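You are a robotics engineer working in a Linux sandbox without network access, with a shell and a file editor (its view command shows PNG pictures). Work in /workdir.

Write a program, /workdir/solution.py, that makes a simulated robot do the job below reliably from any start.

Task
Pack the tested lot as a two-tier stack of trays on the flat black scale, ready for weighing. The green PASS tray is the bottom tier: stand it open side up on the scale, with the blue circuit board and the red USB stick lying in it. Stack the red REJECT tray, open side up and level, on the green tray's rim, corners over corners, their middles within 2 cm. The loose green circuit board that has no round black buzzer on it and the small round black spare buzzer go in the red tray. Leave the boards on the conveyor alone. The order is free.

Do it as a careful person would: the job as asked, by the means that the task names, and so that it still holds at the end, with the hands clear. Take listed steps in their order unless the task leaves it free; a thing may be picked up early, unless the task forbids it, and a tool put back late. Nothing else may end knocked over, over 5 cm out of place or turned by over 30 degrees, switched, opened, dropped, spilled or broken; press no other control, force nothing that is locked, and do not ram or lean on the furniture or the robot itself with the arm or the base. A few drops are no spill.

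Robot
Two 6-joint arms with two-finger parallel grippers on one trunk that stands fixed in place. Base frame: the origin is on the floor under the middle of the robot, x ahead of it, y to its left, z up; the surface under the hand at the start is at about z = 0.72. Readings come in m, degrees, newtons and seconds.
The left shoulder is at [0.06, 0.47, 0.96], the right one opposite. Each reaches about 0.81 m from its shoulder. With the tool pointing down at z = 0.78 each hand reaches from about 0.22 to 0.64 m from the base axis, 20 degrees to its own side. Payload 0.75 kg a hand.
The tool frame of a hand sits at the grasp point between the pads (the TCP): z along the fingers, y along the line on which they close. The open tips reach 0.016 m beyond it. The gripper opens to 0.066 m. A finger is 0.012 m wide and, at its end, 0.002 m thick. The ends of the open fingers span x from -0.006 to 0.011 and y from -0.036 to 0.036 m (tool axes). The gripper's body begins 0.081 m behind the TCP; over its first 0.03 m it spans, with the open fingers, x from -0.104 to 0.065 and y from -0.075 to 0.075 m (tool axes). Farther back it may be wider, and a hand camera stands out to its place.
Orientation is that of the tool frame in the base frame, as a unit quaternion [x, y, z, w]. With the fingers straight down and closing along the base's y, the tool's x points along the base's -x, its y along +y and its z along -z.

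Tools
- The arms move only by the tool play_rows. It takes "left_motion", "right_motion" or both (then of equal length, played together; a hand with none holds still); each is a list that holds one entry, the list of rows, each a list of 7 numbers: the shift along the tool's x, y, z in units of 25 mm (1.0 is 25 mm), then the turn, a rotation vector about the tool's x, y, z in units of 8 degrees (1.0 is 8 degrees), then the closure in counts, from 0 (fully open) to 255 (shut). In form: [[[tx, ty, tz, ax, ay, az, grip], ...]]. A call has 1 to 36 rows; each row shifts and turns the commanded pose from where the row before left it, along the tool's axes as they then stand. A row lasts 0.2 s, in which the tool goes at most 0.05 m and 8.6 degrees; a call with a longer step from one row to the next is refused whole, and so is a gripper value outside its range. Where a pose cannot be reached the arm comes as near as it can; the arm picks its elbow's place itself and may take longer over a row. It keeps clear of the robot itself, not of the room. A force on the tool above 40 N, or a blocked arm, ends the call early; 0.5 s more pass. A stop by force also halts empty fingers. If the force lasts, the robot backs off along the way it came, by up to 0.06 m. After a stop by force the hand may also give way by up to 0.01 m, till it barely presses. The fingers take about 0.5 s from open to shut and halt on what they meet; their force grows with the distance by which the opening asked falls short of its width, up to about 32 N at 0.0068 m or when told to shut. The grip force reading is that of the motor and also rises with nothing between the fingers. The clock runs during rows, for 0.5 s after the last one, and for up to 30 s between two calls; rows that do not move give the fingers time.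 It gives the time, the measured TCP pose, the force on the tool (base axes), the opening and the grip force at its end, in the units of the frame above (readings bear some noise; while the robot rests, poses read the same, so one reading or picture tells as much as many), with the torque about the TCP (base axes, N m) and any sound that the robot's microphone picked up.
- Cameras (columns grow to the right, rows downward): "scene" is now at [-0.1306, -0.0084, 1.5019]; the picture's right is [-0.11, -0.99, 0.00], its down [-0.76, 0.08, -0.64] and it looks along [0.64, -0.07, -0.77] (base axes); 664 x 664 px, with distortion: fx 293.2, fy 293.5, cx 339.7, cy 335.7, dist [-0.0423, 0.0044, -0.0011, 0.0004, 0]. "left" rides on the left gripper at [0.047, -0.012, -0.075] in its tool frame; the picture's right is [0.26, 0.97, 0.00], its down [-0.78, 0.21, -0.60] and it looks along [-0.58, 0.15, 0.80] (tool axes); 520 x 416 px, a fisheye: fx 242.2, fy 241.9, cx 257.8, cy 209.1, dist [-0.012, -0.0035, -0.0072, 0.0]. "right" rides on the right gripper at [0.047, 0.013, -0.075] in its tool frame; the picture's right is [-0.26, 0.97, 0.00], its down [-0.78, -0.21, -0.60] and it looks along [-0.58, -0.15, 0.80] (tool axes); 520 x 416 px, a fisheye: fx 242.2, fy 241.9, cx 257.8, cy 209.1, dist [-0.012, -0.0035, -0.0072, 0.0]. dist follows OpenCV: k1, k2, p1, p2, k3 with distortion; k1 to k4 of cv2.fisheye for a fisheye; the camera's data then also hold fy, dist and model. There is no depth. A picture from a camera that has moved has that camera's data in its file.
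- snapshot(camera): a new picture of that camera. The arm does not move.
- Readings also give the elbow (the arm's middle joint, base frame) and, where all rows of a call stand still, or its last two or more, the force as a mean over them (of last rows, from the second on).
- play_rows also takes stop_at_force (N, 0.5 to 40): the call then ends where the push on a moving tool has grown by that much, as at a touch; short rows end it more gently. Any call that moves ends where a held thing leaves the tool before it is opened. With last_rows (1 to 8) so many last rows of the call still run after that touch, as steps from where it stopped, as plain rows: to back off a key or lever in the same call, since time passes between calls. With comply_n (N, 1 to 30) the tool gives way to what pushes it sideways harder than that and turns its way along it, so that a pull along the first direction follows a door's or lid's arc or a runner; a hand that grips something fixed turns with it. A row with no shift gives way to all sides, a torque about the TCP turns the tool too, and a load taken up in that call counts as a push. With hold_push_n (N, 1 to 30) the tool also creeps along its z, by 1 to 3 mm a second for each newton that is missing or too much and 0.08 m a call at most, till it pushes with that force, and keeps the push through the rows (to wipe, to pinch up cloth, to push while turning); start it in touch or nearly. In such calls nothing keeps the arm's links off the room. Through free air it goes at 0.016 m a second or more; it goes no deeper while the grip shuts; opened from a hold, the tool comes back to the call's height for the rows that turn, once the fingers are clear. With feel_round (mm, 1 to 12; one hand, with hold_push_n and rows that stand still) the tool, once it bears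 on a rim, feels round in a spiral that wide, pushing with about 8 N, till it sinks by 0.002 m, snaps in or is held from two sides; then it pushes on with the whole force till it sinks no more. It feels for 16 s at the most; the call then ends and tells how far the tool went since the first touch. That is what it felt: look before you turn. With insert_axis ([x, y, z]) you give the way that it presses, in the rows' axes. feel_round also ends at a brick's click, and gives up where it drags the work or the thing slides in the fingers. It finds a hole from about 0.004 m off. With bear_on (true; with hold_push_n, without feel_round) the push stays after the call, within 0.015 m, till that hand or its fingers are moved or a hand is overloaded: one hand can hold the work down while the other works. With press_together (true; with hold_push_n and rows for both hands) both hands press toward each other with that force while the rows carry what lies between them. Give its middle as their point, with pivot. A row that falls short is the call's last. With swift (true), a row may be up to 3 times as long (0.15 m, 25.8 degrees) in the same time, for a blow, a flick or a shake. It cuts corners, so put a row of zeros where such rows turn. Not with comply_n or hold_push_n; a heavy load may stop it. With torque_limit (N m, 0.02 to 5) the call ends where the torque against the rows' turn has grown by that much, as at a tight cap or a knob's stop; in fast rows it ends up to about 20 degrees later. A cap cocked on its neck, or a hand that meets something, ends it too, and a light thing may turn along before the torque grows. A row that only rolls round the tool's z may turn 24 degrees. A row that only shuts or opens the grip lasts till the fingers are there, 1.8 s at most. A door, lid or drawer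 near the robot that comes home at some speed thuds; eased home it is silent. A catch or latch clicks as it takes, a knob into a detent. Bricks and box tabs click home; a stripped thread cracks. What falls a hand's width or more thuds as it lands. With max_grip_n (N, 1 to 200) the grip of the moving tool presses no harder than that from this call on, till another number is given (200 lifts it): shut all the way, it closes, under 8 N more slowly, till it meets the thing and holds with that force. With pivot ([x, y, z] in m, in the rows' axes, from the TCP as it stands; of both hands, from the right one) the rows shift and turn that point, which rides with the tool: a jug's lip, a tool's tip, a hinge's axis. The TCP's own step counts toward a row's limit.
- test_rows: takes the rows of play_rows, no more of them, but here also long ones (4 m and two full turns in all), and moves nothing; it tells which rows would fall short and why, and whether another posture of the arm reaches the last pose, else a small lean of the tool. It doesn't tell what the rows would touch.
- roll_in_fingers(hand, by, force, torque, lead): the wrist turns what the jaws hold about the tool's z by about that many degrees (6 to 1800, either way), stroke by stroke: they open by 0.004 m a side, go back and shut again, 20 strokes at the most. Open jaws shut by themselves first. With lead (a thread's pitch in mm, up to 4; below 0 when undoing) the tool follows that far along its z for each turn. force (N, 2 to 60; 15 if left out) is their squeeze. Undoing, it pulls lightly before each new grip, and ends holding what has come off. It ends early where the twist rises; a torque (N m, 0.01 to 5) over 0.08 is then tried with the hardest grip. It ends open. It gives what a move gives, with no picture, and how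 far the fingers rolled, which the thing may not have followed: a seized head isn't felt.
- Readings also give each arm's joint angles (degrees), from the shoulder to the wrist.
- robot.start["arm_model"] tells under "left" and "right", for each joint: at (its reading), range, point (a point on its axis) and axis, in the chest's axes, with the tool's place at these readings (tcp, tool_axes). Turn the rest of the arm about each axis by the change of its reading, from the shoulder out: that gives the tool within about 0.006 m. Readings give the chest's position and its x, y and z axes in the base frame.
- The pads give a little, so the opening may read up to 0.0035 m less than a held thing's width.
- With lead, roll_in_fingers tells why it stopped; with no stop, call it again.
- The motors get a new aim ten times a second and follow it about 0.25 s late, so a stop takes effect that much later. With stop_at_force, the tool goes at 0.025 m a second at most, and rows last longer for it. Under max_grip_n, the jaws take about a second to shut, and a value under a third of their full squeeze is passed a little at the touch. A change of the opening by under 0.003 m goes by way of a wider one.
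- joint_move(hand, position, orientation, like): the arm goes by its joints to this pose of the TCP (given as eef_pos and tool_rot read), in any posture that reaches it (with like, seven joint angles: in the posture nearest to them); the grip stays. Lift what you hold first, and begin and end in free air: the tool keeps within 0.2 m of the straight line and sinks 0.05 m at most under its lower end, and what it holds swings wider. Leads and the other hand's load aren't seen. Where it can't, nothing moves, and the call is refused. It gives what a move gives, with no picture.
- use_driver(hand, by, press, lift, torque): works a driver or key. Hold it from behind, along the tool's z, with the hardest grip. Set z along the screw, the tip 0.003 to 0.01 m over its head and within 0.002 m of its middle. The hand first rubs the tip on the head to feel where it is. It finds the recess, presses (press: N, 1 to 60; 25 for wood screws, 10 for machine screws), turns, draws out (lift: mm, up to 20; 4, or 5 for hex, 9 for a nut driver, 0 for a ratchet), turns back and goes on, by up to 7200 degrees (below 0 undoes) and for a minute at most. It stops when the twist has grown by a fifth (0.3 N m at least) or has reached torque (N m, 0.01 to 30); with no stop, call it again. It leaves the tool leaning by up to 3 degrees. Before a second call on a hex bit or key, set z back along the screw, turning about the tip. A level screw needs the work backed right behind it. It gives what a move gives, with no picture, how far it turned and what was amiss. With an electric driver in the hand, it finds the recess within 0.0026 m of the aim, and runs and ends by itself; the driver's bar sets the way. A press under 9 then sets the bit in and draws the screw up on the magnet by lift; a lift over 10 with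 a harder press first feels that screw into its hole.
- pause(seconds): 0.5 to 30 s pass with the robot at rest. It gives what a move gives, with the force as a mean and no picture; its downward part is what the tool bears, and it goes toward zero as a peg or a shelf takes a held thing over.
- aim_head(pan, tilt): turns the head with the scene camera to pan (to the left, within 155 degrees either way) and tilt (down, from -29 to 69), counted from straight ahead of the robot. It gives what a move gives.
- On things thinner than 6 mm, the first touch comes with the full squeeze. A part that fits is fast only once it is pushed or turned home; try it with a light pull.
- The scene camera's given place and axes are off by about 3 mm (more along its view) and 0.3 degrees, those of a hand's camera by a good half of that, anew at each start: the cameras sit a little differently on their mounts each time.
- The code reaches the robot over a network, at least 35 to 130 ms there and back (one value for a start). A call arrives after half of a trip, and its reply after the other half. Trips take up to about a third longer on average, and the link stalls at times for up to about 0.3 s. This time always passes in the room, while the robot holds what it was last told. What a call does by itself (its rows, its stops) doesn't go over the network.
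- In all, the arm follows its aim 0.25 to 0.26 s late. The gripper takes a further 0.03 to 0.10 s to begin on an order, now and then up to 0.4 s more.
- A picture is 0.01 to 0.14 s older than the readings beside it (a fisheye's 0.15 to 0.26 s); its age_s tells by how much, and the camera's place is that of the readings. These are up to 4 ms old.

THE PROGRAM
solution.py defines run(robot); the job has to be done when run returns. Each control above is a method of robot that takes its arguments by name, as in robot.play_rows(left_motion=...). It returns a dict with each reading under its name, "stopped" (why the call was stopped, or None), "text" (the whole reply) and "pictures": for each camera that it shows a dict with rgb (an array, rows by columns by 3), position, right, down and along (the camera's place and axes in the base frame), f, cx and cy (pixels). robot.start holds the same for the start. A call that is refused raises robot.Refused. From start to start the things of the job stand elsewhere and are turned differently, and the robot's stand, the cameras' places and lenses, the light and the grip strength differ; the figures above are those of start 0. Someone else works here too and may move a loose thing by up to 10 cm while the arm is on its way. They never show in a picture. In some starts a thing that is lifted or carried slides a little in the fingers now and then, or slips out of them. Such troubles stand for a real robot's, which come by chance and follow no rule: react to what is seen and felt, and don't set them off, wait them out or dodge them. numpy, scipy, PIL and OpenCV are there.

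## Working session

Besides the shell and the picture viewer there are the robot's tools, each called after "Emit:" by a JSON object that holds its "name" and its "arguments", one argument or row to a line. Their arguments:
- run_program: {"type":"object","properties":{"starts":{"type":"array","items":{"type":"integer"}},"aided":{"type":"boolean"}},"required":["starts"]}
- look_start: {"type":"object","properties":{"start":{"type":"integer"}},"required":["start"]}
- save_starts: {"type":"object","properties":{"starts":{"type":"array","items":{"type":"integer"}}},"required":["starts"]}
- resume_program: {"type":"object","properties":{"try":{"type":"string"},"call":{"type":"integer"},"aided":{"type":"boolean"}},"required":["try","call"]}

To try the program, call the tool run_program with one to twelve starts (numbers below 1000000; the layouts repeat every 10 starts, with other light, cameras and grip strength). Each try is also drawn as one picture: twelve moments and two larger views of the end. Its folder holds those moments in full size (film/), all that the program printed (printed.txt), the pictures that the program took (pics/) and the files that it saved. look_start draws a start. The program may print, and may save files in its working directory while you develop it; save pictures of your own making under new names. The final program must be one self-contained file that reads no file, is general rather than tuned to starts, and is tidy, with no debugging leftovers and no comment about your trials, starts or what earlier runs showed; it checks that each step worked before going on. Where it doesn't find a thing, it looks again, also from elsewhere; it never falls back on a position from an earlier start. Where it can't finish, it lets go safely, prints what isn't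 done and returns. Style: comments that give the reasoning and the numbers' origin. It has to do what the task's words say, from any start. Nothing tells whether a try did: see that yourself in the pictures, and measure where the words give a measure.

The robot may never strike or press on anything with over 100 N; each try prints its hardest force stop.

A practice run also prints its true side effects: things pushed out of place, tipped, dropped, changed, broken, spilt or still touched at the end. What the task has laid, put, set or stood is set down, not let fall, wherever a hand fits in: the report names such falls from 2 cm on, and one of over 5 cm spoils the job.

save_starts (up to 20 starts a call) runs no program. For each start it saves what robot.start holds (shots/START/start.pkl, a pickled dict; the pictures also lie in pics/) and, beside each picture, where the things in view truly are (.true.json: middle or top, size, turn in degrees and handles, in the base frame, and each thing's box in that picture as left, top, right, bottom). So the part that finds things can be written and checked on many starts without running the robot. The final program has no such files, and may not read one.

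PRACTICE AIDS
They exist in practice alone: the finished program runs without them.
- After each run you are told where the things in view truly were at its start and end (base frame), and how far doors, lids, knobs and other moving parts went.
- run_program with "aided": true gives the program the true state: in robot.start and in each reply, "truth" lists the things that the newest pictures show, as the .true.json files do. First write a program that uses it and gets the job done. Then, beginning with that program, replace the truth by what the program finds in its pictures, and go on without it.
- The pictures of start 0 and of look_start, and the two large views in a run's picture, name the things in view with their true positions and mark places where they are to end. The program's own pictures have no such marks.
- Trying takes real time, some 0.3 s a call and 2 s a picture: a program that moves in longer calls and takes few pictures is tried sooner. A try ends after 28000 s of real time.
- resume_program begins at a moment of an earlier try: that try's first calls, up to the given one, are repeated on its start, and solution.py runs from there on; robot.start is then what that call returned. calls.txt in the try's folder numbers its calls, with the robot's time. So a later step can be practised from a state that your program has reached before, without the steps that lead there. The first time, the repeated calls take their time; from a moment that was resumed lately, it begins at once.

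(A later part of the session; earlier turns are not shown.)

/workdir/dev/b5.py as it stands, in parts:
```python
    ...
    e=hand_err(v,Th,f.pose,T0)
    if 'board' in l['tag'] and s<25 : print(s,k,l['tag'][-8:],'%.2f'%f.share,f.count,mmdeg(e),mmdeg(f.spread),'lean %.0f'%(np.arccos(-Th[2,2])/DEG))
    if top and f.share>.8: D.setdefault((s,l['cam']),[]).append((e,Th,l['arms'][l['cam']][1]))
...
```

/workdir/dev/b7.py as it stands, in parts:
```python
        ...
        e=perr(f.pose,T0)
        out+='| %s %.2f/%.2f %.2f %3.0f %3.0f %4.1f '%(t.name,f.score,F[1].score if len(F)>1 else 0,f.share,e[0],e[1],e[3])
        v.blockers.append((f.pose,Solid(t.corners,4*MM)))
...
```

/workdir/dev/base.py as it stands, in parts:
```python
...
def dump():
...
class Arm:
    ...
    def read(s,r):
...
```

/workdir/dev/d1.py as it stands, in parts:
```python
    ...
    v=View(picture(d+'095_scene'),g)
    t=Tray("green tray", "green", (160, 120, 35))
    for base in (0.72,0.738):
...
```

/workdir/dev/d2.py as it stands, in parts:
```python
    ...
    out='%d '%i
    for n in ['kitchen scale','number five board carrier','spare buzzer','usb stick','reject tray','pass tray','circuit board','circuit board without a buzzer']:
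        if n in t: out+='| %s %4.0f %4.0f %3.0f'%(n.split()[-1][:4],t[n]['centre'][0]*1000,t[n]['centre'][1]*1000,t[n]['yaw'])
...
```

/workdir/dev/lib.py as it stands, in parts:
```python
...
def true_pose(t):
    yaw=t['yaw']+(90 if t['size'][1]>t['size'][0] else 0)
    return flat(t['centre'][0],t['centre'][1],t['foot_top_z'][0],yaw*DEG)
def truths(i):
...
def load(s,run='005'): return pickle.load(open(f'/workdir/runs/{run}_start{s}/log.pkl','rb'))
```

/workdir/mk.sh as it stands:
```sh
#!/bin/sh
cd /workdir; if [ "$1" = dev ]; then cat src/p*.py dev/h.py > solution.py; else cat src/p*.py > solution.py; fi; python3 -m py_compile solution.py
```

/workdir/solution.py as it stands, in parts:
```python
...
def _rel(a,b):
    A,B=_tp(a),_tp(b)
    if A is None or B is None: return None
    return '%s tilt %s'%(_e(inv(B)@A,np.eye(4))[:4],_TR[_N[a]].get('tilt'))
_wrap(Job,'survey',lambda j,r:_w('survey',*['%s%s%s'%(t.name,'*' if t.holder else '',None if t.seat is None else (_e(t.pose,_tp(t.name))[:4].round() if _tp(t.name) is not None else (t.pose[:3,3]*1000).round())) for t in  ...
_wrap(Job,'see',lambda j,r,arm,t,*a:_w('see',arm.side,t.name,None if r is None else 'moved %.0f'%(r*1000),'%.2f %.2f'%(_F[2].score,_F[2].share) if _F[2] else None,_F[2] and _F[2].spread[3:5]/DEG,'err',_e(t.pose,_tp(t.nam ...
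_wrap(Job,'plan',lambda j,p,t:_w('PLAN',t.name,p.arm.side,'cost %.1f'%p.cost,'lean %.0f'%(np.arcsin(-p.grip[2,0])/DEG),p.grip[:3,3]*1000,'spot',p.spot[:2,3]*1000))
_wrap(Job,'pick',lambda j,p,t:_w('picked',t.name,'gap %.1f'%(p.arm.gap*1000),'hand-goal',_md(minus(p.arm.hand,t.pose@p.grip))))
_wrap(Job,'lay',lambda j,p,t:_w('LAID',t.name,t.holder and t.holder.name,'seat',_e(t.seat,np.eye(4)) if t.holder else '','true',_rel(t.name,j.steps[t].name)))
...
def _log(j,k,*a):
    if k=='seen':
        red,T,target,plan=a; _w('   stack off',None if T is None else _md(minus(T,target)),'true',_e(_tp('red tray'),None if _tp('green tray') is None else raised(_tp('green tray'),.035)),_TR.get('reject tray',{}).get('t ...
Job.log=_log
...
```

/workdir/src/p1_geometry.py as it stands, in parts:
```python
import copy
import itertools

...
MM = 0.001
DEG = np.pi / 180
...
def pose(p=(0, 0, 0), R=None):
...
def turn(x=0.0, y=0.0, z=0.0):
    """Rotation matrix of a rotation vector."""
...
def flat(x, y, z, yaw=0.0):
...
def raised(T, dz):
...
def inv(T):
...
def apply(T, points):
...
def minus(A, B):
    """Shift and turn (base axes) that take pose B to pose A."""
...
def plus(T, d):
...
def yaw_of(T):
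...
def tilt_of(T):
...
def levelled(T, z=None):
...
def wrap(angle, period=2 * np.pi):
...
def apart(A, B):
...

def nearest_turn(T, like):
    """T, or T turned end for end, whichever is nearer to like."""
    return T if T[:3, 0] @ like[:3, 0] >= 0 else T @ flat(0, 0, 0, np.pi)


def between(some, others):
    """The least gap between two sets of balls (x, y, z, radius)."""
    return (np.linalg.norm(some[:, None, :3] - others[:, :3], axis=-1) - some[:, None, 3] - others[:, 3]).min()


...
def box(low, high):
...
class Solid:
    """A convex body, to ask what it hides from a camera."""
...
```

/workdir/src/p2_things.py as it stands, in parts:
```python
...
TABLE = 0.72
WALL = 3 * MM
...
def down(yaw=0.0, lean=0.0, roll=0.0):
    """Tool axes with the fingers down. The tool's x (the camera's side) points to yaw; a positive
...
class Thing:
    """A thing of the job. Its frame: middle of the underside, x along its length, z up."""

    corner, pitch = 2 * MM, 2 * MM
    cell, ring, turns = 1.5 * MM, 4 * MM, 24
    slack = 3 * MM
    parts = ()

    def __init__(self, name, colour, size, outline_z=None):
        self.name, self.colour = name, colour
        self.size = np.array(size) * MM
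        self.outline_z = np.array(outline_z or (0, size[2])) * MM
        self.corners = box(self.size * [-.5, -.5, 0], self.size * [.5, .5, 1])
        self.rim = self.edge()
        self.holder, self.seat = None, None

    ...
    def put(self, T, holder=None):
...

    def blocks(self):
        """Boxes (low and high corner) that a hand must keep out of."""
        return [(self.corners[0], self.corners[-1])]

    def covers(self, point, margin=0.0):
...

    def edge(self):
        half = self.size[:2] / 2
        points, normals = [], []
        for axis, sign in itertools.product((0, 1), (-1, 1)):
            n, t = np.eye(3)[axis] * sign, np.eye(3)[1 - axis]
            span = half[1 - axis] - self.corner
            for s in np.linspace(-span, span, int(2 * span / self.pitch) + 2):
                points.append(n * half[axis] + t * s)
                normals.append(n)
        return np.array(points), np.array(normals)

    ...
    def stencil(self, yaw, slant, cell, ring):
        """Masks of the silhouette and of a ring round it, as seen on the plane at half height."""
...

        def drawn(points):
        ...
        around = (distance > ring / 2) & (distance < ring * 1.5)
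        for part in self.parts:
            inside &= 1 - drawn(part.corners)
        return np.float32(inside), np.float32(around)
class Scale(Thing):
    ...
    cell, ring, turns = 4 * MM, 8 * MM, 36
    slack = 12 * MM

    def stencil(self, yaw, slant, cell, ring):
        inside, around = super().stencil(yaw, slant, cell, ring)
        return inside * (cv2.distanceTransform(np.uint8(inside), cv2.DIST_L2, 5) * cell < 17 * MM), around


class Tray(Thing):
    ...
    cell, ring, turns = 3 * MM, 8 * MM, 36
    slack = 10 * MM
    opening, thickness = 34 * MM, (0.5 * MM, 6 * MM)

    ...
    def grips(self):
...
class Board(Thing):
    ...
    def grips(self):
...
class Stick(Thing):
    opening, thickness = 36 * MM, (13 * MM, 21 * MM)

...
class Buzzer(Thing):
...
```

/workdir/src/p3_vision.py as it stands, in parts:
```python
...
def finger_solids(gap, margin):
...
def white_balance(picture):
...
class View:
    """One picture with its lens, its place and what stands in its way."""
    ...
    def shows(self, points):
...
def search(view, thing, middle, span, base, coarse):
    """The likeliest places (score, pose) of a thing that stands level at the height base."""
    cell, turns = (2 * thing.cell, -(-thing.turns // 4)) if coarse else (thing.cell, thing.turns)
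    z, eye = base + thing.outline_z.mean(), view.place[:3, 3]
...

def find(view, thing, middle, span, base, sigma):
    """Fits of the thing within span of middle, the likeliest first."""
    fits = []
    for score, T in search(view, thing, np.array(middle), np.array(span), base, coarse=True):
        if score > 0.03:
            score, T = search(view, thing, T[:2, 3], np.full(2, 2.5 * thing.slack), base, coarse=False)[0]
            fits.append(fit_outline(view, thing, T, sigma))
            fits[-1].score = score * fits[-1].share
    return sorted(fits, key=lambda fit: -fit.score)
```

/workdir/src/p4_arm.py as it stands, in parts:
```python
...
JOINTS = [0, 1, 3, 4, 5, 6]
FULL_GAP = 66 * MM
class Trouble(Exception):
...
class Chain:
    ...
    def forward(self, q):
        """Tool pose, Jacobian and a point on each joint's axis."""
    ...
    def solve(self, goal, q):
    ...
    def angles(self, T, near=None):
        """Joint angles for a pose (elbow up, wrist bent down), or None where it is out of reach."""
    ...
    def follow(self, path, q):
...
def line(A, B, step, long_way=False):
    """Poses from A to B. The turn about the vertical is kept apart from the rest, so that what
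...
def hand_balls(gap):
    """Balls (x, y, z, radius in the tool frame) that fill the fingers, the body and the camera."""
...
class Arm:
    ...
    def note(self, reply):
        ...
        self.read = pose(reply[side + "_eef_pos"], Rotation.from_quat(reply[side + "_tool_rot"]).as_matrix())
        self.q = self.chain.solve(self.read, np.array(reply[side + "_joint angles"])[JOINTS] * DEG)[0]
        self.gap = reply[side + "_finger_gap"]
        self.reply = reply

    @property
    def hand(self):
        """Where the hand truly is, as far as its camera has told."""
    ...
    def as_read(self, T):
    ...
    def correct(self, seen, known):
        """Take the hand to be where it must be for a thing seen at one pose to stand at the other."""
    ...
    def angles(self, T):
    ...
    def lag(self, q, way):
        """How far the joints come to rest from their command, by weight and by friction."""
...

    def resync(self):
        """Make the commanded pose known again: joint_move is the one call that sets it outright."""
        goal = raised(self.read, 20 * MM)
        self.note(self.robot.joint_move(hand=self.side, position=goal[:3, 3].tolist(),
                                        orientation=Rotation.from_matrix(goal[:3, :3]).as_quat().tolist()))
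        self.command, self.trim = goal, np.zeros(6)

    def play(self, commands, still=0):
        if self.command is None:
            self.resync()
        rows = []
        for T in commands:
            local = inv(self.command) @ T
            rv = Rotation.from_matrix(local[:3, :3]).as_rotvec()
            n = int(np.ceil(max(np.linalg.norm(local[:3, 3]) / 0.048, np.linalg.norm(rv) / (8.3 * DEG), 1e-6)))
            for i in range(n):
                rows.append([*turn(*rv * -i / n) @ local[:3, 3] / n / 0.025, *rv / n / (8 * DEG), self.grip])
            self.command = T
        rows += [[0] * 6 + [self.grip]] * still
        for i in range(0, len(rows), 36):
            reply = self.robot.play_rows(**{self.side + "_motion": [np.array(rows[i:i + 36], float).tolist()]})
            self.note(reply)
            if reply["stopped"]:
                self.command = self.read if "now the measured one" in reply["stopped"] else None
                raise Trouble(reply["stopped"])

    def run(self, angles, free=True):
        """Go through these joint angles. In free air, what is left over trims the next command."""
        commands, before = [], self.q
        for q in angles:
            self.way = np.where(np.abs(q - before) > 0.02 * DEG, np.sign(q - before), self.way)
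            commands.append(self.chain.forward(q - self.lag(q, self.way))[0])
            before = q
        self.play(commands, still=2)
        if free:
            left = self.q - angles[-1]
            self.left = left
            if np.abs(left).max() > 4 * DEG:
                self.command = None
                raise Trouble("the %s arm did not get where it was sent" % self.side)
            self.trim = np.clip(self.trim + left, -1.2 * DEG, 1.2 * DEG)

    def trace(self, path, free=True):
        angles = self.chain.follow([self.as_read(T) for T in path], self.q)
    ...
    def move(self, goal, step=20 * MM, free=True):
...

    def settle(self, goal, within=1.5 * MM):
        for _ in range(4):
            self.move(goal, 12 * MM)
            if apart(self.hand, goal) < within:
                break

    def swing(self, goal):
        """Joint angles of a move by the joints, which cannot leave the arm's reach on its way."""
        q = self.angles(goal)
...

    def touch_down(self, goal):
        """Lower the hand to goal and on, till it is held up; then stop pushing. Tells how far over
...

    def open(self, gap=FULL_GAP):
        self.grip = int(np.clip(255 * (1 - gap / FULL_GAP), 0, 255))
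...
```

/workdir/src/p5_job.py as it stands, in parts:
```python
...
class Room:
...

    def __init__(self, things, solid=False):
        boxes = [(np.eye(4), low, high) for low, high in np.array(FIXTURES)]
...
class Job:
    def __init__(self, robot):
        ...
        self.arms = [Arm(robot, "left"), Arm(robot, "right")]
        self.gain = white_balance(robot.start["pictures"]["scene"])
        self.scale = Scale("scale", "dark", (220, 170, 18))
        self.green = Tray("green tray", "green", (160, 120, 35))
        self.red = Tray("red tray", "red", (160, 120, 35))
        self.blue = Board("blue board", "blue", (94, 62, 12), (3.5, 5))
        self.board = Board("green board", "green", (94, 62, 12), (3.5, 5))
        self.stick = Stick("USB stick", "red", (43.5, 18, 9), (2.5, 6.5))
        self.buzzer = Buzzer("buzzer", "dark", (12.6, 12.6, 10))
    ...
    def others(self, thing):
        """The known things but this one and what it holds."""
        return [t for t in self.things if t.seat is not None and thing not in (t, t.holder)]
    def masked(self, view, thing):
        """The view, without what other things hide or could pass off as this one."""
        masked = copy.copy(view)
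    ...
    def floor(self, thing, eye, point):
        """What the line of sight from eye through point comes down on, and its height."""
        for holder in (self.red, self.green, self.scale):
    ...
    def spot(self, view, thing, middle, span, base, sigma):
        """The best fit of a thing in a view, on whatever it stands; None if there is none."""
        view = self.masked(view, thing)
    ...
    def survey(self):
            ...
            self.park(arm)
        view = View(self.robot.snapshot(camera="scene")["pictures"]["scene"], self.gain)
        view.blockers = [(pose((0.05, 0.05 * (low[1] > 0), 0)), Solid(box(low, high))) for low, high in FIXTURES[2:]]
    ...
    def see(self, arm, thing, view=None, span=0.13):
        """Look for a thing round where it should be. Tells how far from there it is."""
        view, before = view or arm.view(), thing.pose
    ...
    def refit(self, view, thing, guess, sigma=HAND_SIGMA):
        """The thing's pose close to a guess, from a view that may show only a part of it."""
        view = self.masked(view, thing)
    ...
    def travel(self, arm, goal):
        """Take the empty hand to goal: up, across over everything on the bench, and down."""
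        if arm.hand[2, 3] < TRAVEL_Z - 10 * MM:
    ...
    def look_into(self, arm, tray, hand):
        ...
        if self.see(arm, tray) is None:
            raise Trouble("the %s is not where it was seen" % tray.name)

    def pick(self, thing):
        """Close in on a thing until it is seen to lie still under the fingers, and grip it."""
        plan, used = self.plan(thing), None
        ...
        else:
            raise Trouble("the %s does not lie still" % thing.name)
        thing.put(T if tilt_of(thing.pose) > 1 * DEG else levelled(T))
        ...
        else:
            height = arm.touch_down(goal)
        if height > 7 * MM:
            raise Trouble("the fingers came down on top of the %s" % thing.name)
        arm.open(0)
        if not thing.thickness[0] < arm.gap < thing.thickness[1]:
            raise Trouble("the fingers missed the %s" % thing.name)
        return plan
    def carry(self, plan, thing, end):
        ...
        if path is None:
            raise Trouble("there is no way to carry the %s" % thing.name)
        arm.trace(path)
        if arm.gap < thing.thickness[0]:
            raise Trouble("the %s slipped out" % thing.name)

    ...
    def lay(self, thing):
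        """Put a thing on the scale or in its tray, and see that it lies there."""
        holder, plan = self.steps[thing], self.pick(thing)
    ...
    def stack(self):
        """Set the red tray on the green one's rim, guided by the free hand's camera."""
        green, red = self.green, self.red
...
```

```bash
cd /workdir && cp -r src src_old1 && python3 - <<'E'
import re
def sub(f,a,b,n=1):
    s=open(f).read(); assert s.count(a)>=1,(f,a); open(f,'w').write(s.replace(a,b) if n==0 else s.replace(a,b,n))
f='src/p2_things.py'
sub(f,"""    slack = 3 * MM
    parts = ()
""","""    slack, band = 3 * MM, np.inf
    parts = ()
""")
sub(f,"""        for part in self.parts:
            inside &= 1""","""        inside &= cv2.distanceTransform(inside, cv2.DIST_L2, 5) * cell < self.band
        for part in self.parts:
            inside &= 1""")
sub(f,"""    slack = 12 * MM

    def stencil(self, yaw, slant, cell, ring):
        inside, around = super().stencil(yaw, slant, cell, ring)
        return inside * (cv2.distanceTransform(np.uint8(inside), cv2.DIST_L2, 5) * cell < 17 * MM), around
""","""    slack, band = 12 * MM, 17 * MM
""")
sub(f,"    slack = 10 * MM\n","    slack, band = 10 * MM, 20 * MM\n")
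sub(f,"(13 * MM, 21 * MM)","(6 * MM, 21 * MM)")
f='src/p3_vision.py'
sub(f,"-(-thing.turns // 4)","-(-thing.turns // 3)")
s=open(f).read()
s=s[:s.index("def find(view")]+'''def find(view, thing, middle, span, base, sigma):
    """Fits of the thing within span of middle, the likeliest first."""
    known = [] if thing.seat is None else [thing.pose]
    peaks = search(view, thing, np.array(middle), np.array(span), base, coarse=True)
    fits = []
    for T in known + [T for score, T in peaks if score > 0.03 and all(apart(T, K) > thing.slack for K in known)]:
        score, T = search(view, thing, T[:2, 3], np.full(2, 3 * thing.slack), base, coarse=False)[0]
        fit = fit_outline(view, thing, T, sigma)
        fit.score = score * fit.share
        if fit.score > 0.1:
            fits.append(fit)
    return sorted(fits, key=lambda fit: -fit.score * (1 + 0.5 * any(apart(fit.pose, K) < 15 * MM for K in known)))
'''
open(f,'w').write(s)

f='src/p4_arm.py'
s=open(f).read()
a=s.index("    def resync(self):"); b=s.index("    def trace(self")
s=s[:a]+'''    def resync(self):
        """Make the commanded pose known again: joint_move is the one call that sets it outright."""
        goal = raised(self.read, 20 * MM)
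        try:
            self.note(self.robot.joint_move(hand=self.side, position=goal[:3, 3].tolist(), like=self.joints,
                                            orientation=Rotation.from_matrix(goal[:3, :3]).as_quat().tolist()))
        except self.robot.Refused:
            goal = self.chain.forward(self.q - self.lag(self.q, self.way))[0]
        self.command, self.trim = goal, np.zeros(6)

    def play(self, commands, still=0):
        if self.command is None:
            self.resync()
        rows = []
        for T in commands:
            local = inv(self.command) @ T
            rv = Rotation.from_matrix(local[:3, :3]).as_rotvec()
            n = int(np.ceil(max(np.linalg.norm(local[:3, 3]) / 0.048, np.linalg.norm(rv) / (8.3 * DEG), 1e-6)))
            for i in range(n):
                rows.append([*turn(*rv * -i / n) @ local[:3, 3] / n / 0.025, *rv / n / (8 * DEG), self.grip])
            self.command = T
        rows += [[0] * 6 + [self.grip]] * still
        for i in range(0, len(rows), 36):
            try:
                reply = self.robot.play_rows(**{self.side + "_motion": [np.array(rows[i:i + 36], float).tolist()]})
            except self.robot.Refused as refusal:
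                self.command = None
                raise Trouble("a move was refused: %s" % refusal)
            self.note(reply)
            if reply["stopped"]:
                self.command = self.read if "now the measured one" in reply["stopped"] else None
                raise Trouble(reply["stopped"])

    def run(self, angles, free=True):
        """Go through these joint angles. In free air, what is left over trims the next command."""
        commands, before = [], self.q
        for q in angles:
            self.way = np.where(np.abs(q - before) > 0.02 * DEG, np.sign(q - before), self.way)
            commands.append(self.chain.forward(q - self.lag(q, self.way))[0])
            before = q
        self.play(commands, still=2)
        if free:
            if np.abs(self.q - angles[-1]).max() > 4 * DEG:
                self.command = None
                raise Trouble("the %s arm did not get where it was sent" % self.side)
            self.trim = np.clip(self.trim + self.q - angles[-1], -1.2 * DEG, 1.2 * DEG)

'''+s[b:]
a=s.index("    def settle(self"); b=s.index("    def swing(self")
s=s[:a]+'''    def settle(self, goal, within=1.5 * MM):
        for _ in range(4):
            self.move(goal, 12 * MM)
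            off = minus(self.hand, goal)[:3]
            if np.linalg.norm(off) < within or off[2] > 8 * MM:
                break

'''+s[b:]
a=s.index("    def touch_down(self"); b=s.index("    def open(self")
s=s[:a]+'''    def touch_down(self, goal, start, step=3 * MM):
        """Lower the hand from start over goal till it is held up; then stop pushing. Tells how far
        over goal that was."""
        self.settle(raised(goal, start))
        for height in np.arange(start - step, -18 * MM, -step):
            self.move(raised(goal, height), free=False)
            if self.hand[2, 3] - goal[2, 3] > height + 2.5 * MM:
                self.play([self.chain.forward(self.q - self.lag(self.q, np.array([0, -0.6, 0, 0, 0, 0])))[0]], still=1)
                return self.hand[2, 3] - goal[2, 3]
        raise Trouble("the %s hand met nothing where it should" % self.side)

'''+s[b:]
s=s.replace('''        self.q = self.chain.solve(self.read, np.array(reply[side + "_joint angles"])[JOINTS] * DEG)[0]
''','''        self.joints = [float(angle) for angle in reply[side + "_joint angles"]]
        self.q = self.chain.solve(self.read, np.array(self.joints)[JOINTS] * DEG)[0]
''').replace("        self.reply = reply\n","")
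open(f,'w').write(s)
E
cat > src/p5_bench.py <<'E'


# ---------------------------------------------------------------- what stands where

FIXTURES = [((0.22, -0.62, 0.0), (0.75, -0.51, 1.11)),
            ((0.63, -0.62, 0.0), (0.75, -0.51, 1.40)),
            ((0.65, -0.55, 0.0), (0.72, 0.27, 0.815)),
            ((0.70, -0.55, 0.0), (1.00, 0.90, 0.93)),
            ((0.52, 0.225, 0.0), (0.75, 0.80, 0.80))]
BENCH_MIDDLE, BENCH_SPAN = (0.45, 0.04), (0.22, 0.53)
SCENE_SIGMA = np.array([10 * MM, 10 * MM, 0.1 * MM, 0.1 * DEG, 0.1 * DEG, 5 * DEG])
HAND_SIGMA = np.array([10 * MM, 10 * MM, 6 * MM, 3 * DEG, 3 * DEG, 5 * DEG])


class Bench:
    def __init__(self):
        self.scale = Scale("scale", "dark", (220, 170, 18))
        self.green = Tray("green tray", "green", (160, 120, 35))
        self.red = Tray("red tray", "red", (160, 120, 35))
        self.blue = Board("blue board", "blue", (94, 62, 12), (3.5, 5))
        self.board = Board("green board", "green", (94, 62, 12), (3.5, 5))
        self.stick = Stick("USB stick", "red", (43.5, 18, 9), (2.5, 6.5))
        self.buzzer = Buzzer("buzzer", "dark", (12.6, 12.6, 10))
        self.things = [self.scale, self.green, self.red, self.blue, self.board, self.stick, self.buzzer]
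        self.homes = {self.buzzer: self.red, self.green: self.scale, self.stick: self.green,
                      self.blue: self.green, self.red: self.green, self.board: self.red}
        self.misses = []

    def todo(self):
        return [thing for thing, home in self.homes.items() if thing.holder is not home]

    def others(self, thing):
        """The known things but this one and what it holds."""
        return [t for t in self.things if t.seat is not None and (thing is None or thing not in (t, t.holder))]

    def spots(self, thing):
        """Where a thing may go, in its home's frame."""
        home = self.homes[thing]
        if thing is self.green:
            far = np.sign(home.pose[0, 0])
            return [flat(far * 12 * MM, 0, home.size[2], yaw) for yaw in (np.pi / 2, -np.pi / 2)]
        if thing is self.red:
            return [flat(0, 0, home.size[2], yaw) for yaw in (0, np.pi)]
        mate = next(t for t, h in self.homes.items() if h is home and t is not thing and not isinstance(t, Tray))
        end = np.sign(mate.seat[0, 3]) if mate.holder is home else 0
        if isinstance(thing, Board):
            x = 0.0
            if end:
                near = (end * apply(mate.seat, mate.rim[0])[:, 0]).min()
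                x = -end * np.clip((home.size[0] / 2 - WALL - near) / 2, 0, 22 * MM)
            return [flat(x, 0, WALL, yaw) for yaw in (0, np.pi)]
        end = -end or -np.sign(home.pose[1, 0])
        if thing is self.stick:
            return [flat(end * 50 * MM, y * MM, WALL, yaw) for y in (0, -12, 12) for yaw in (np.pi / 2, -np.pi / 2)]
        return [flat(end * 56 * MM, 0, WALL, yaw) for yaw in np.arange(0, 360, 30) * DEG]

    def masked(self, view, thing):
        """The view, without what other things hide or could pass off as this one."""
        masked = copy.copy(view)
        masked.blockers = list(view.blockers)
        for other in self.others(thing):
            if self.things.index(other) > self.things.index(thing) and not isinstance(other, Tray):
                continue
            if other.colour == thing.colour or not isinstance(other, (Tray, Scale)):
                if not (thing.holder is self.red and other.pose[2, 3] < self.red.pose[2, 3] - 10 * MM):
                    masked.blockers.append((other.pose, Solid(other.corners, 4 * MM)))
            elif isinstance(other, Tray) and not (other is self.green and thing is self.red):
                masked.blockers += [(other.pose, Solid(box(*wall), 1 * MM)) for wall in other.blocks()]
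        return masked

    def floor(self, thing, eye, point):
        """What the line of sight from eye through point comes down on, and its height."""
        for holder in (self.red, self.green, self.scale):
            if holder.seat is None or self.things.index(holder) >= self.things.index(thing):
                continue
            inside = isinstance(holder, Tray) and not isinstance(thing, Tray)
            z = holder.pose[2, 3] + (WALL if inside else holder.size[2])
            middle = z + thing.outline_z.mean()
            if holder.covers(eye + (point - eye) * (middle - eye[2]) / (point[2] - eye[2]), 0 if inside else -20 * MM):
                return z
        return TABLE

    def spot(self, view, thing, middle, span, base, sigma):
        """The best fit of a thing in a view, on whatever it stands; None if there is none."""
        view = self.masked(view, thing)
        for fit in find(view, thing, middle, span, base, sigma):
            point = apply(fit.pose, (0, 0, thing.outline_z.mean()))
            z = self.floor(thing, view.place[:3, 3], point)
            if abs(z - base) > 10 * MM:
                fit = (find(view, thing, point[:2], (0.06, 0.06), z, sigma) + [fit])[0]
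            if sigma is HAND_SIGMA or all(t is not thing or apart(T, fit.pose) > 15 * MM for t, T in self.misses):
                return fit
        return None

    def refit(self, view, thing, guess, sigma=HAND_SIGMA):
        """The thing's pose close to a guess, from a view that may show only a part of it."""
        view = self.masked(view, thing)
        if not isinstance(thing, Tray) and tilt_of(guess) < 8 * DEG:
            near = search(view, thing, guess[:2, 3], np.full(2, 10 * MM), guess[2, 3], coarse=False)[0][1]
            guess = thing.turned_like(near, guess)
        fit = fit_outline(view, thing, guess, sigma)
        return fit.pose if fit.share > 0.6 and fit.count > 0.2 * len(thing.rim[0]) else None

    def survey(self, view):
        """Find the trays, the scale and all that is not yet packed in the scene camera's view."""
        view.blockers = [(pose((0.05, 0.05 * (low[1] > 0), 0)), Solid(box(low, high))) for low, high in FIXTURES[2:]]
        scale, green, red = self.things[:3]
        if red.holder is green:
            T = self.refit(view, red, red.pose, SCENE_SIGMA)
            if T is None or apart(T, red.pose) > 10 * MM:
                red.put(red.pose)
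        for thing in self.things:
            large = not isinstance(thing, (Board, Stick, Buzzer))
            if red.holder is green if large else thing.holder is not None:
                continue
            fit = self.spot(view, thing, BENCH_MIDDLE, BENCH_SPAN, TABLE, SCENE_SIGMA)
            if fit is not None and fit.score > 0.2 * large:
                thing.put(thing.turned_like(levelled(fit.pose), thing.pose), thing.holder)
            elif not large:
                thing.seat = None
        if scale.seat is not None and green.seat is not None:
            off = minus(green.pose, scale.pose @ self.spots(green)[0])
            square = np.linalg.norm(off[:3]) < 17 * MM and abs(wrap(off[5], np.pi)) < 12 * DEG
            green.put(green.pose, scale if square else None)

    def see(self, arm, thing, view=None):
        """Look for a thing round where it should be. Tells how far from there it is."""
        view, before = view or arm.view(), thing.pose
        fit = self.spot(view, thing, before[:2, 3], (0.13, 0.13), before[2, 3], HAND_SIGMA)
        if fit is None or fit.score < 0.2:
            return None
        T = thing.turned_like(fit.pose, before)
        if isinstance(thing, Tray) and fit.share > 0.85 and fit.spread[3:5].max() < 1.4 * DEG and tilt_of(T) < 9 * DEG:
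            known = levelled(T, self.floor(thing, view.place[:3, 3], apply(T, (0, 0, thing.outline_z.mean()))))
            if apart(T, before) < 25 * MM and abs(minus(T, before)[5]) < 9 * DEG:
                known = levelled(before, known[2, 3])
            arm.correct(T, known)
            view.place, T = arm.hand @ arm.mount, known
        elif tilt_of(T) < 9 * DEG:
            T = levelled(T)
        thing.put(T, thing.holder)
        return apart(T, before)

    def lies_in(self, arm, view, thing):
        """Whether the view shows the thing flat on the floor of its tray; it is noted either way."""
        home = self.homes[thing]
        thing.put(thing.pose, home)
        if self.see(arm, thing, view) is None:
            thing.holder = thing.seat = None
        elif home.covers(thing.pose[:3, 3], -5 * MM) and tilt_of(thing.seat) < 9 * DEG and thing.seat[2, 3] < 15 * MM:
            thing.seat = levelled(thing.seat, WALL)
        else:
            thing.put(thing.pose)
        return thing.holder is home
E
cat > src/p6_plan.py <<'E'


# ---------------------------------------------------------------- planning

class Room:
    """Boxes to keep clear of."""

    def __init__(self, things, solid=False):
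        boxes = [(np.eye(4), low, high) for low, high in np.array(FIXTURES)]
        for thing in things:
            boxes += [(inv(thing.pose), *b) for b in (Thing.blocks(thing) if solid else thing.blocks())]
        self.back, self.low, self.high = (np.array(column) for column in zip(*boxes))

    def clearance(self, balls):
        local = np.einsum("bij,pj->pbi", self.back[:, :3, :3], balls[:, :3]) + self.back[:, :3, 3]
        out = np.maximum(self.low - local, local - self.high)
        distance = np.linalg.norm(np.maximum(out, 0), axis=-1) + np.minimum(out.max(-1), 0)
        return (distance.min(1) - balls[:, 3]).min()


class Plan:
    """Which arm takes a thing, by which grip (the hand in the thing's frame), and to which spot."""

    def __init__(self, arm, thing, grip, home, spot):
        self.arm, self.thing, self.grip, self.home, self.spot = arm, thing, grip, home, spot

    @property
    def target(self):
        return self.home.pose @ self.spot

    @property
    def held(self):
        return self.arm.hand @ inv(self.grip)


def awkwardness(arm, T, gap, room, lift):
    q, over = arm.angles(T), raised(T, lift)
    high = None if q is None else arm.chain.angles(arm.as_read(over), q)
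    if high is None:
        return np.inf, None
    clear = min(room.clearance(arm.balls(T, q, gap)), room.clearance(arm.balls(over, high, FULL_GAP)))
    strain = max(arm.chain.strain(arm.as_read(T), q), arm.chain.strain(arm.as_read(over), high))
    return strain + (max(15 * MM - clear, 0) / (5 * MM)) ** 2, q


def make_plan(bench, arms, thing):
    """The arm, the grip and the spot that keep farthest from limits and obstacles at both ends."""
    home, room, picks, plans = bench.homes[thing], Room(bench.others(thing)), [], []
    for arm, grip in itertools.product(arms, thing.grips()):
        cost, q = awkwardness(arm, thing.pose @ grip, thing.opening, room, 90 * MM)
        if q is not None:
            picks.append((cost + (np.arccos(-grip[2, 2]) / (14 * DEG)) ** 2, arm, grip, q))
    for cost, arm, grip, q in sorted(picks, key=lambda pick: pick[0]):
        if len(plans) > 5 and cost > sorted(p[0] for p in plans)[5]:
            break
        for spot in bench.spots(thing):
            extra, end = awkwardness(arm, home.pose @ spot @ grip, thing.thickness[1] + 6 * MM, room, 70 * MM)
            if end is not None:
                roll = 0.4 * abs(end[5] - q[5]) + 0.1 * abs(q[5])
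                plans.append((cost + extra + roll, Plan(arm, thing, grip, home, spot), q))
    for cost, plan, q in sorted(plans, key=lambda p: p[0]):
        if way(bench, plan, thing.pose, plan.target, q):
            plan.cost = cost
            return plan
    raise Trouble("no arm can take the %s to the %s" % (thing.name, home.name))


def way(bench, plan, start, end, q):
    """Hand poses that carry a thing from start to over end, as low as what lies between allows."""
    arm, thing, grip = plan.arm, plan.thing, plan.grip
    room = Room(bench.others(thing), solid=True)
    under = np.column_stack([thing.rim[0], np.zeros(len(thing.rim[0]))])
    shape = np.vstack([under, [np.r_[apply(grip, b[:3]), b[3]] for b in hand_balls(thing.thickness[1])[:-2]]])
    for long_way in (False, True):
        path = [levelled(start, TABLE)] + line(levelled(start, TABLE), levelled(end, TABLE), 22 * MM, long_way)
        lifts = np.full(len(path), 38 * MM)
        for i, T in enumerate(path):
            while lifts[i] < 0.12 and room.clearance(
                    np.column_stack([apply(raised(T, lifts[i]), shape[:, :3]), shape[:, 3]])) < 20 * MM:
                lifts[i] += 4 * MM
        lifts[0] = max(lifts[0], start[2, 3] - TABLE)
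        ahead = np.abs(np.subtract.outer(*[np.arange(len(path))] * 2))
        lifts = (lifts - 18 * MM * np.maximum(ahead - 1, 0)).max(1)
        path = [raised(T, lift) @ grip for T, lift in zip(path, lifts)]
        path = line(start @ grip, path[0], 12 * MM) + path[1:]
        if arm.chain.follow([arm.as_read(T) for T in path], q) is not None:
            return path
    return None


def vantage(bench, arm, eye, aim, targets, beside=None):
    """A hand pose with the camera at eye that shows most of the target points."""
    room, best = Room(bench.others(None), solid=True), (np.inf, None)
    along = (aim - eye) / np.linalg.norm(aim - eye)
    for spin, nod in itertools.product(np.arange(0, 360, 20) * DEG, np.array([0, 15, 30]) * DEG):
        right = np.cross(along, (np.cos(spin), np.sin(spin), 0))
        right /= np.linalg.norm(right)
        camera = pose(eye, np.column_stack([right, np.cross(along, right), along]) @ turn(x=-nod))
        T = camera @ inv(arm.mount)
        q = arm.angles(T)
        if q is None:
            continue
        view, balls = View(arm.lens, place=camera), arm.balls(T, q, FULL_GAP)
        view.blockers = [(T, solid) for solid in finger_solids(FULL_GAP, 5 * MM)]
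        clear = min(room.clearance(balls) - 30 * MM, np.inf if beside is None else between(balls, beside))
        cost = (30 * (1 - view.shows(targets).mean()) + arm.chain.strain(arm.as_read(T), q)
                + (max(40 * MM - clear, 0) / (10 * MM)) ** 2 + 0.3 * abs(q[5]))
        if clear > 0 and cost < best[0]:
            best = cost, T
    return best[1]
E
rm src/p5_job.py; cat > src/p7_job.py <<'E'


# ---------------------------------------------------------------- the job

PARKED = {"left": pose((0.30, 0.44, 0.99), down(np.pi)), "right": pose((0.30, -0.37, 0.99), down(np.pi))}
TRAVEL_Z = 0.87
TRIES = 5


class Job:
    def __init__(self, robot):
        self.robot, self.bench = robot, Bench()
        self.arms = [Arm(robot, "left"), Arm(robot, "right")]
        self.gain = white_balance(robot.start["pictures"]["scene"])
        self.load = None

    def travel(self, arm, goal):
        """Take the empty hand to goal: up, across over everything on the bench, and down."""
        if arm.hand[2, 3] < TRAVEL_Z - 10 * MM:
            arm.move(raised(arm.hand, TRAVEL_Z - arm.hand[2, 3]))
        arm.grip = 0
        high = raised(goal, max(TRAVEL_Z - goal[2, 3], 0))
        arm.run(arm.swing(high))
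        if high[2, 3] > goal[2, 3]:
            arm.move(goal)

    def park(self, arm):
        if np.abs(minus(arm.hand, PARKED[arm.side])[:3]).max() > 30 * MM:
            self.travel(arm, PARKED[arm.side])

    def survey(self):
        for arm in self.arms:
            self.park(arm)
        self.bench.survey(View(self.robot.snapshot(camera="scene")["pictures"]["scene"], self.gain))

    def seek(self, thing):
        """Go over the bench with the hands' cameras till the thing shows."""
        bench = self.bench
        for y, x in itertools.product((-0.12, 0.12, -0.33, 0.34), (0.36, 0.5)):
            arm, aim = self.arms[y < 0], np.array([x, y, TABLE])
            around = aim + box((-0.1, -0.12, 0), (0.1, 0.12, 0))
            goal = vantage(bench, arm, aim + (-0.02, 0, 0.27), aim, around)
            if goal is None:
                continue
            self.park(self.arms[y > 0])
            self.travel(arm, goal)
            fit = bench.spot(arm.view(), thing, aim[:2], (0.13, 0.15), TABLE, HAND_SIGMA)
            if fit is not None and fit.score > 0.3:
                thing.put(levelled(fit.pose, bench.floor(thing, arm.hand[:3, 3], fit.pose[:3, 3])))
                self.park(arm)
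                return
        raise Trouble("the %s is nowhere to be seen" % thing.name)

    def look(self, arm, thing, view=None):
        moved = self.bench.see(arm, thing, view)
        if moved is None:
            if not isinstance(thing, Tray):
                self.bench.misses.append((thing, thing.pose))
            raise Trouble("the %s is not where it was seen" % thing.name)
        return moved

    def pick(self, thing):
        """Close in on a thing until it is seen to lie still under the fingers, and grip it."""
        bench, used = self.bench, None
        plan = make_plan(bench, self.arms, thing)
        for _ in range(6):
            arm = plan.arm
            if used not in (None, arm):
                self.park(used)
            if used is not arm and not isinstance(thing, Tray):
                self.travel(arm, raised(plan.target @ plan.grip, 120 * MM))
                self.look(arm, plan.home)
            used = arm
            self.travel(arm, raised(thing.pose @ plan.grip, 90 * MM))
            if self.look(arm, thing) > 15 * MM or not way(bench, plan, thing.pose, plan.target, arm.q):
                plan = make_plan(bench, self.arms, thing)
                continue
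            arm.move(raised(thing.pose @ plan.grip, 35 * MM))
            T = bench.refit(arm.view(), thing, thing.pose)
            if T is not None and apart(T, thing.pose) < 8 * MM:
                break
        else:
            raise Trouble("the %s does not lie still" % thing.name)
        thing.put(T if tilt_of(thing.pose) > 1 * DEG else levelled(T))
        goal = thing.pose @ plan.grip
        arm.open(thing.opening)
        if isinstance(thing, Tray):
            arm.settle(raised(goal, 26 * MM))
            arm.move(goal, 8 * MM, free=False)
        else:
            arm.touch_down(goal, 13 * MM)
        if arm.hand[2, 3] - goal[2, 3] > 11 * MM:
            raise Trouble("the fingers came down on top of the %s" % thing.name)
        self.load = plan
        arm.open(0)
        if not thing.thickness[0] < arm.gap < thing.thickness[1]:
            self.load = None
            raise Trouble("the fingers missed the %s" % thing.name)
        plan.grip = inv(thing.pose) @ arm.hand
        return plan

    def carry(self, plan, end):
        path = way(self.bench, plan, plan.held, end, plan.arm.q)
        if path is None:
            raise Trouble("there is no way to carry the %s" % plan.thing.name)
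        plan.arm.trace(path)
        if plan.arm.gap < plan.thing.thickness[0]:
            raise Trouble("the %s slipped out" % plan.thing.name)

    def release(self, arm):
        self.load = None
        arm.open(arm.gap + 10 * MM)
        arm.move(raised(arm.hand, 45 * MM), 10 * MM)

    def lay(self, thing):
        """Put a thing on the scale or in its tray, and see that it lies there."""
        bench, plan = self.bench, self.pick(thing)
        arm, home = plan.arm, plan.home
        self.carry(plan, plan.target)
        view = arm.view()
        held = bench.refit(view, thing, plan.held)
        if held is not None:
            plan.grip = inv(held) @ arm.hand
        if home is not bench.scale:
            view.blockers.append((plan.held, Solid(thing.corners, 8 * MM)))
            T = bench.refit(view, home, home.pose)
            if T is None:
                self.look(arm, home, view)
                self.carry(plan, plan.target)
            else:
                home.put(levelled(T, home.pose[2, 3]), home.holder)
        goal = plan.target @ plan.grip
        arm.settle(raised(goal, arm.hand[2, 3] - goal[2, 3]), 3 * MM)
        if arm.touch_down(goal, 10 * MM) > 16 * MM:
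            raise Trouble("something is in the way of the %s" % thing.name)
        thing.put(plan.target)
        self.release(arm)
        if home is not bench.scale:
            arm.grip = 0
            arm.move(raised(goal, 120 * MM))
            self.check(arm, home, thing)

    def check(self, arm, tray, *more):
        """See that all that belongs in a tray so far lies in it."""
        view = arm.view()
        self.look(arm, tray, view)
        for thing in self.bench.things[3:]:
            if (thing in more or thing.holder is tray) and not self.bench.lies_in(arm, view, thing):
                raise Trouble("the %s does not lie in the %s" % (thing.name, tray.name))

    def stack(self):
        """Set the red tray on the green one's rim, guided by the free hand's camera."""
        bench = self.bench
        green, red, plan = bench.green, bench.red, self.pick(bench.red)
        arm, watcher = plan.arm, self.arms[plan.arm is self.arms[0]]
        final, middle = plan.target @ plan.grip, green.pose[:3, 3]
        side = green.pose[:3, 0] * np.sign(green.pose[1, 0] * watcher.chain.shoulder[1])
        rims = np.vstack([apply(raised(green.pose, z), green.rim[0]) for z in (35 * MM, 85 * MM)])
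        beside = np.vstack([arm.balls(raised(final, z), arm.angles(final), FULL_GAP) for z in (0, 30 * MM, 60 * MM)])
        post = vantage(bench, watcher, middle + side * 60 * MM + (0, 0, 0.25), middle + (0, 0, 50 * MM), rims, beside)
        if post is None:
            raise Trouble("the %s hand cannot watch the stack" % watcher.side)
        self.travel(watcher, post)
        self.check(watcher, green)
        self.carry(plan, plan.target)

        def offset(guess):
            view = watcher.view()
            body = Solid(box((-0.104, -0.075, -0.25), (0.065, 0.075, -0.081)), 8 * MM)
            view.blockers += [(arm.hand, solid) for solid in finger_solids(arm.gap, 10 * MM) + [body]]
            T = bench.refit(view, red, guess)
            if T is None:
                raise Trouble("the red tray is not to be seen over the green one")
            plan.grip = inv(T) @ arm.hand
            self.log("seen", T, plan)
            return minus(T, plan.target)

        offset(plan.held)
        for height in (18 * MM, 8 * MM):
            for _ in range(3):
                arm.settle(raised(plan.target, height) @ plan.grip, 1 * MM)
                off = offset(plan.held)
                if np.linalg.norm(off[:2]) < 1.2 * MM and np.abs(off[3:]).max() < 0.7 * DEG:
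                    break
        arm.touch_down(plan.target @ plan.grip, 5 * MM, 2 * MM)
        offset(plan.held)
        red.put(plan.target)
        self.release(arm)
        self.park(arm)
        off = offset(plan.target)
        red.put(plus(plan.target, off))
        if np.abs(off[:2]).max() > 10 * MM or abs(off[5]) > 5 * DEG or tilt_of(red.pose) > 2.5 * DEG:
            raise Trouble("the red tray does not stand squarely on the green one")
        red.put(levelled(red.pose, plan.target[2, 3]), green)

    def log(self, *a):
        pass

    def recover(self):
        """Set down what is still held, where it came from or else where it is, and free the hands."""
        plan = self.load
        if plan is not None and plan.arm.gap > plan.thing.thickness[0]:
            for other in self.arms:
                if other is not plan.arm:
                    self.park(other)
            with contextlib.suppress(Trouble):
                if apart(plan.held, plan.thing.pose) > 10 * MM:
                    self.carry(plan, plan.thing.pose)
            goal = levelled(plan.held, TABLE) @ plan.grip
            with contextlib.suppress(Trouble):
                plan.arm.touch_down(goal, plan.arm.hand[2, 3] - goal[2, 3] + 1 * MM, 5 * MM)
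        self.load = None
        for arm in self.arms:
            if arm.grip == 255:
                self.release(arm)

    def work(self):
        bench = self.bench
        self.robot.aim_head(pan=0, tilt=55)
        for arm in self.arms:
            arm.resync()
        tries = collections.Counter()
        while True:
            try:
                self.recover()
                self.survey()
                if not bench.todo():
                    return
                thing = bench.todo()[0]
                tries[thing] += 1
                if tries[thing] > TRIES:
                    return
                for needed in (bench.homes[thing], thing):
                    if needed.seat is None:
                        self.seek(needed)
                self.stack() if thing is bench.red else self.lay(thing)
            except Trouble as trouble:
                print("Trying again, as %s." % trouble)
                tries[None] += 1
                if tries[None] > 4 * TRIES:
                    return


def run(robot):
    job = Job(robot)
    job.work()
    for thing in job.bench.todo():
        print("Not done: the %s is not in its place on the %s." % (thing.name, job.bench.homes[thing].name))
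E
python3 - <<'E'
def sub(f,a,b,n=1):
    s=open(f).read(); assert s.count(a)>=1,(f,a); open(f,'w').write(s.replace(a,b) if n==0 else s.replace(a,b,n))
f='/workdir/src/p1_geometry.py'
sub(f,"import copy\n","import collections\nimport contextlib\nimport copy\n")
s=open(f).read(); a=s.index("def nearest_turn"); b=s.index("def between"); open(f,'w').write(s[:a]+s[b:])
f='/workdir/src/p2_things.py'
sub(f,"""    def blocks(self):
        \"\"\"Boxes""","""    def turned_like(self, T, like):
        \"\"\"T, or T turned end for end, whichever is nearer to like.\"\"\"
        return T if like is None or T[:3, 0] @ like[:3, 0] >= 0 else T @ flat(0, 0, 0, np.pi)

    def blocks(self):
        \"\"\"Boxes""")
sub(f,"""    def edge(self):
        angles""","""    def turned_like(self, T, like):
        return T if like is None else pose(T[:3, 3], like[:3, :3])

    def edge(self):
        angles""")
sub(f,", 0.0\n","\n",0)
E
cat > dev/h.py <<'E'


# ======== dev harness ========
import pickle, traceback, time
np.set_printoptions(precision=1, suppress=True, linewidth=200)
_N={'scale':'kitchen scale','green tray':'pass tray','red tray':'reject tray','blue board':'circuit board','green board':'circuit board without a buzzer','USB stick':'usb stick','buzzer':'spare buzzer'}
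_TR={}; _F=[None,None,None]; _CALL=[0]; _SNAP=[0]; _CASES=[]; _LAST=[None]; _J=[]
def _w(*a):
    print('[%d]'%_CALL[0],*a,file=_F[0]); _F[0].flush()
def _tp(n):
    t=_TR.get(_N[n])
    if t is None: return None
    return flat(t['centre'][0],t['centre'][1],t['foot_top_z'][0],(t['yaw']+(90 if t['size'][1]>t['size'][0] else 0))*DEG)
def _e(T,T0):
    if T is None or T0 is None: return None
    return np.r_[(T[:3,3]-T0[:3,3])*1000,wrap(yaw_of(T)-yaw_of(T0),np.pi)/DEG,tilt_of(T)/DEG]
def _md(d): return np.r_[d[:3]*1000,d[3:]/DEG]
class _Rob:
    def __init__(s,r): s.r=r; s.start=r.start; s.Refused=r.Refused; s.upd(r.start)
    def upd(s,r):
        for t in r.get('truth',[]) or []:
            if 'size' in t and 'centre' in t and t['name'] in _N.values() and t['centre'][0]<0.72:
                o=_TR.get(t['name']); _TR[t['name']]=t
                if o is not None and _F[0] is not None and np.linalg.norm(np.subtract(o['centre'],t['centre']))>0.004 and not (_J and _J[0].load and _N[_J[0].load.thing.name]==t['name']):
                    _w('TRUE MOVE',t['name'],np.subtract(t['centre'],o['centre'])*1000,'tilt',t.get('tilt'))
    def __getattr__(s,k):
        f=getattr(s.r,k)
        def g(**a):
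            try: r=f(**a)
            except s.Refused as e: _w('REFUSED',k,e); raise
            _CALL[0]+=1
            if k=='snapshot':
                s.upd(r); _SNAP[0]+=1; r['pictures'][a['camera']]['n']=_SNAP[0]
            else: _LAST[0]=r
            if r.get('stopped'): _w('STOPPED',r['stopped'])
            if 'heard' in r.get('text','') or 'sound' in r.get('text',''): _w('SOUND',[l for l in r['text'].split('\n') if 'heard' in l or 'sound' in l])
            return r
        return g
def _wrap(cls,name,after,before=None):
    f=getattr(cls,name)
    def g(self,*a,**k):
        if before: before(self,name,*a)
        r=f(self,*a,**k); after(self,r,*a); return r
    setattr(cls,name,g)
def _case(b,kind,v,t,*a):
    _CASES.append(dict(kind=kind,call=_CALL[0],n=v.lens.get('n'),lens={k:x for k,x in v.lens.items() if k!='rgb'},place=v.place.copy(),
      blockers=[(T,s.corners,s.normals,s.offsets) for T,s in v.blockers],thing=t.name,args=a,
      state=[(x.holder and x.holder.name,x.seat) for x in b.things],truth={x.name:_tp(x.name) for x in b.things},tilt={x.name:_TR.get(_N[x.name],{}).get('tilt') for x in b.things}))
def _rel(a,b):
    A,B=_tp(a),_tp(b)
    if A is None or B is None: return None
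    return '%s tilt %s'%(_e(inv(B)@A,np.eye(4))[:4],_TR[_N[a]].get('tilt'))
def _se(t):
    if t.seat is None: return ' None'
    return (_e(t.pose,_tp(t.name))[:4] if _tp(t.name) is not None else t.pose[:3,3]*1000).round().astype(int)
_wrap(Bench,'survey',lambda j,r,v:_w('survey',*['%s%s%s'%(t.name,'*' if t.holder else '',_se(t)) for t in j.things if t.holder is None or isinstance(t,Tray)]))
_wrap(Bench,'see',lambda j,r,arm,t,*a:_w('see',arm.side,t.name,None if r is None else 'moved %.0f'%(r*1000),'%.2f %.2f'%(_F[2].score,_F[2].share) if _F[2] else None,_F[2] and _F[2].spread[3:5]/DEG,'err',_e(t.pose,_tp(t.name)),*(['shift',arm.shift*1000,Rotation.from_matrix(arm.twist).as_rotvec()/DEG] if isinstance(t,Tray) else [])))
_mp=make_plan
def make_plan(b,arms,t):
    p=_mp(b,arms,t); _w('PLAN',t.name,p.arm.side,'cost %.1f'%p.cost,'lean %.0f'%(np.arcsin(-p.grip[2,0])/DEG),p.grip[:3,3]*1000,'spot',p.spot[:2,3]*1000); return p
_wrap(Job,'pick',lambda j,p,t:_w('picked',t.name,'gap %.1f'%(p.arm.gap*1000)))
_wrap(Job,'lay',lambda j,p,t:_w('LAID',t.name,t.holder and t.holder.name,'seat',_e(t.seat,np.eye(4)) if t.holder else '','true',_rel(t.name,j.bench.homes[t].name)))
_wrap(Job,'stack',lambda j,p:_w('STACKED',_e(j.bench.red.seat,np.eye(4)),'true',_rel('red tray','green tray')))
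_wrap(Job,'seek',lambda j,p,t:_w('SOUGHT',t.name,_se(t)))
_wrap(Arm,'touch_down',lambda a,h,g,*r:_w('touch',a.side,'hand-goal',_md(minus(a.hand,g)),'Fz',_LAST[0][a.side+'_force'][2],'gap %.1f'%(a.gap*1000)))
_wrap(Bench,'spot',lambda j,f,*a:_F.__setitem__(2,f),_case)
_fo=fit_outline
def fit_outline(view,thing,guess,sigma):
    f=_fo(view,thing,guess,sigma); _F[1]=f; return f
_wrap(Bench,'refit',lambda j,T,v,t,g,*a:_w('  refit',t.name,'%.2f'%_F[1].share,_F[1].count,None if _F[1].pose is None else _md(minus(_F[1].pose,g)),'err',_e(T,_tp(t.name))),_case)
def _log(j,k,*a):
    if k=='seen':
        T,plan=a; _w('   stack off',_md(minus(T,plan.target)),'true',_e(_tp('red tray'),None if _tp('green tray') is None else raised(_tp('green tray'),.035)),_TR.get('reject tray',{}).get('tilt'))
Job.log=_log
_wrap(Job,'__init__',lambda j,r,*a:_J.__setitem__(slice(None),[j]))
_ti=Trouble.__init__
def _tinit(s,*a): _ti(s,*a); _w('TROUBLE',*a)
Trouble.__init__=_tinit
_run=run
def run(robot):
    _F[:]=[open('log.txt','w'),None,None]; _TR.clear(); _CALL[0]=_SNAP[0]=0; _CASES.clear(); t0=time.process_time()
    try: _run(_Rob(robot))
    except Exception:
        _w(traceback.format_exc()); print('CRASH',traceback.format_exc()[-300:])
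    _w('END cpu %.0f'%(time.process_time()-t0),'t',_LAST[0]['t'],*['| %s %s'%(t.name,_rel(t.name,h.name)) for t,h in _J[0].bench.homes.items()])
    pickle.dump(dict(cases=_CASES,gains=dict(scene=_J[0].gain,**{a.side:a.gain for a in _J[0].arms})),open('cases.pkl','wb'))
E
./mk.sh dev && cd dev && python3 d1.py
```

```text
[(np.float32(0.32), array([456., -50.]), np.float64(90.0)), (np.float32(0.12), array([426., 280.]), np.float64(59.99999999999999)), (np.float32(0.07), array([624., 496.]), np.float64(75.0))]
0.72 0.2879048828725462 0.6481481481481481 [453.4 -46.1 720. ] 90.25614920904448
[(np.float32(0.43), array([438., -50.]), np.float64(90.0)), (np.float32(0.1), array([414., 274.]), np.float64(59.99999999999999)), (np.float32(0.07), array([618., 358.]), np.float64(14.999999999999998))]
0.738 0.5035003644448739 0.8703703703703703 [438.3 -50.4 738. ] 89.45235178128709
```

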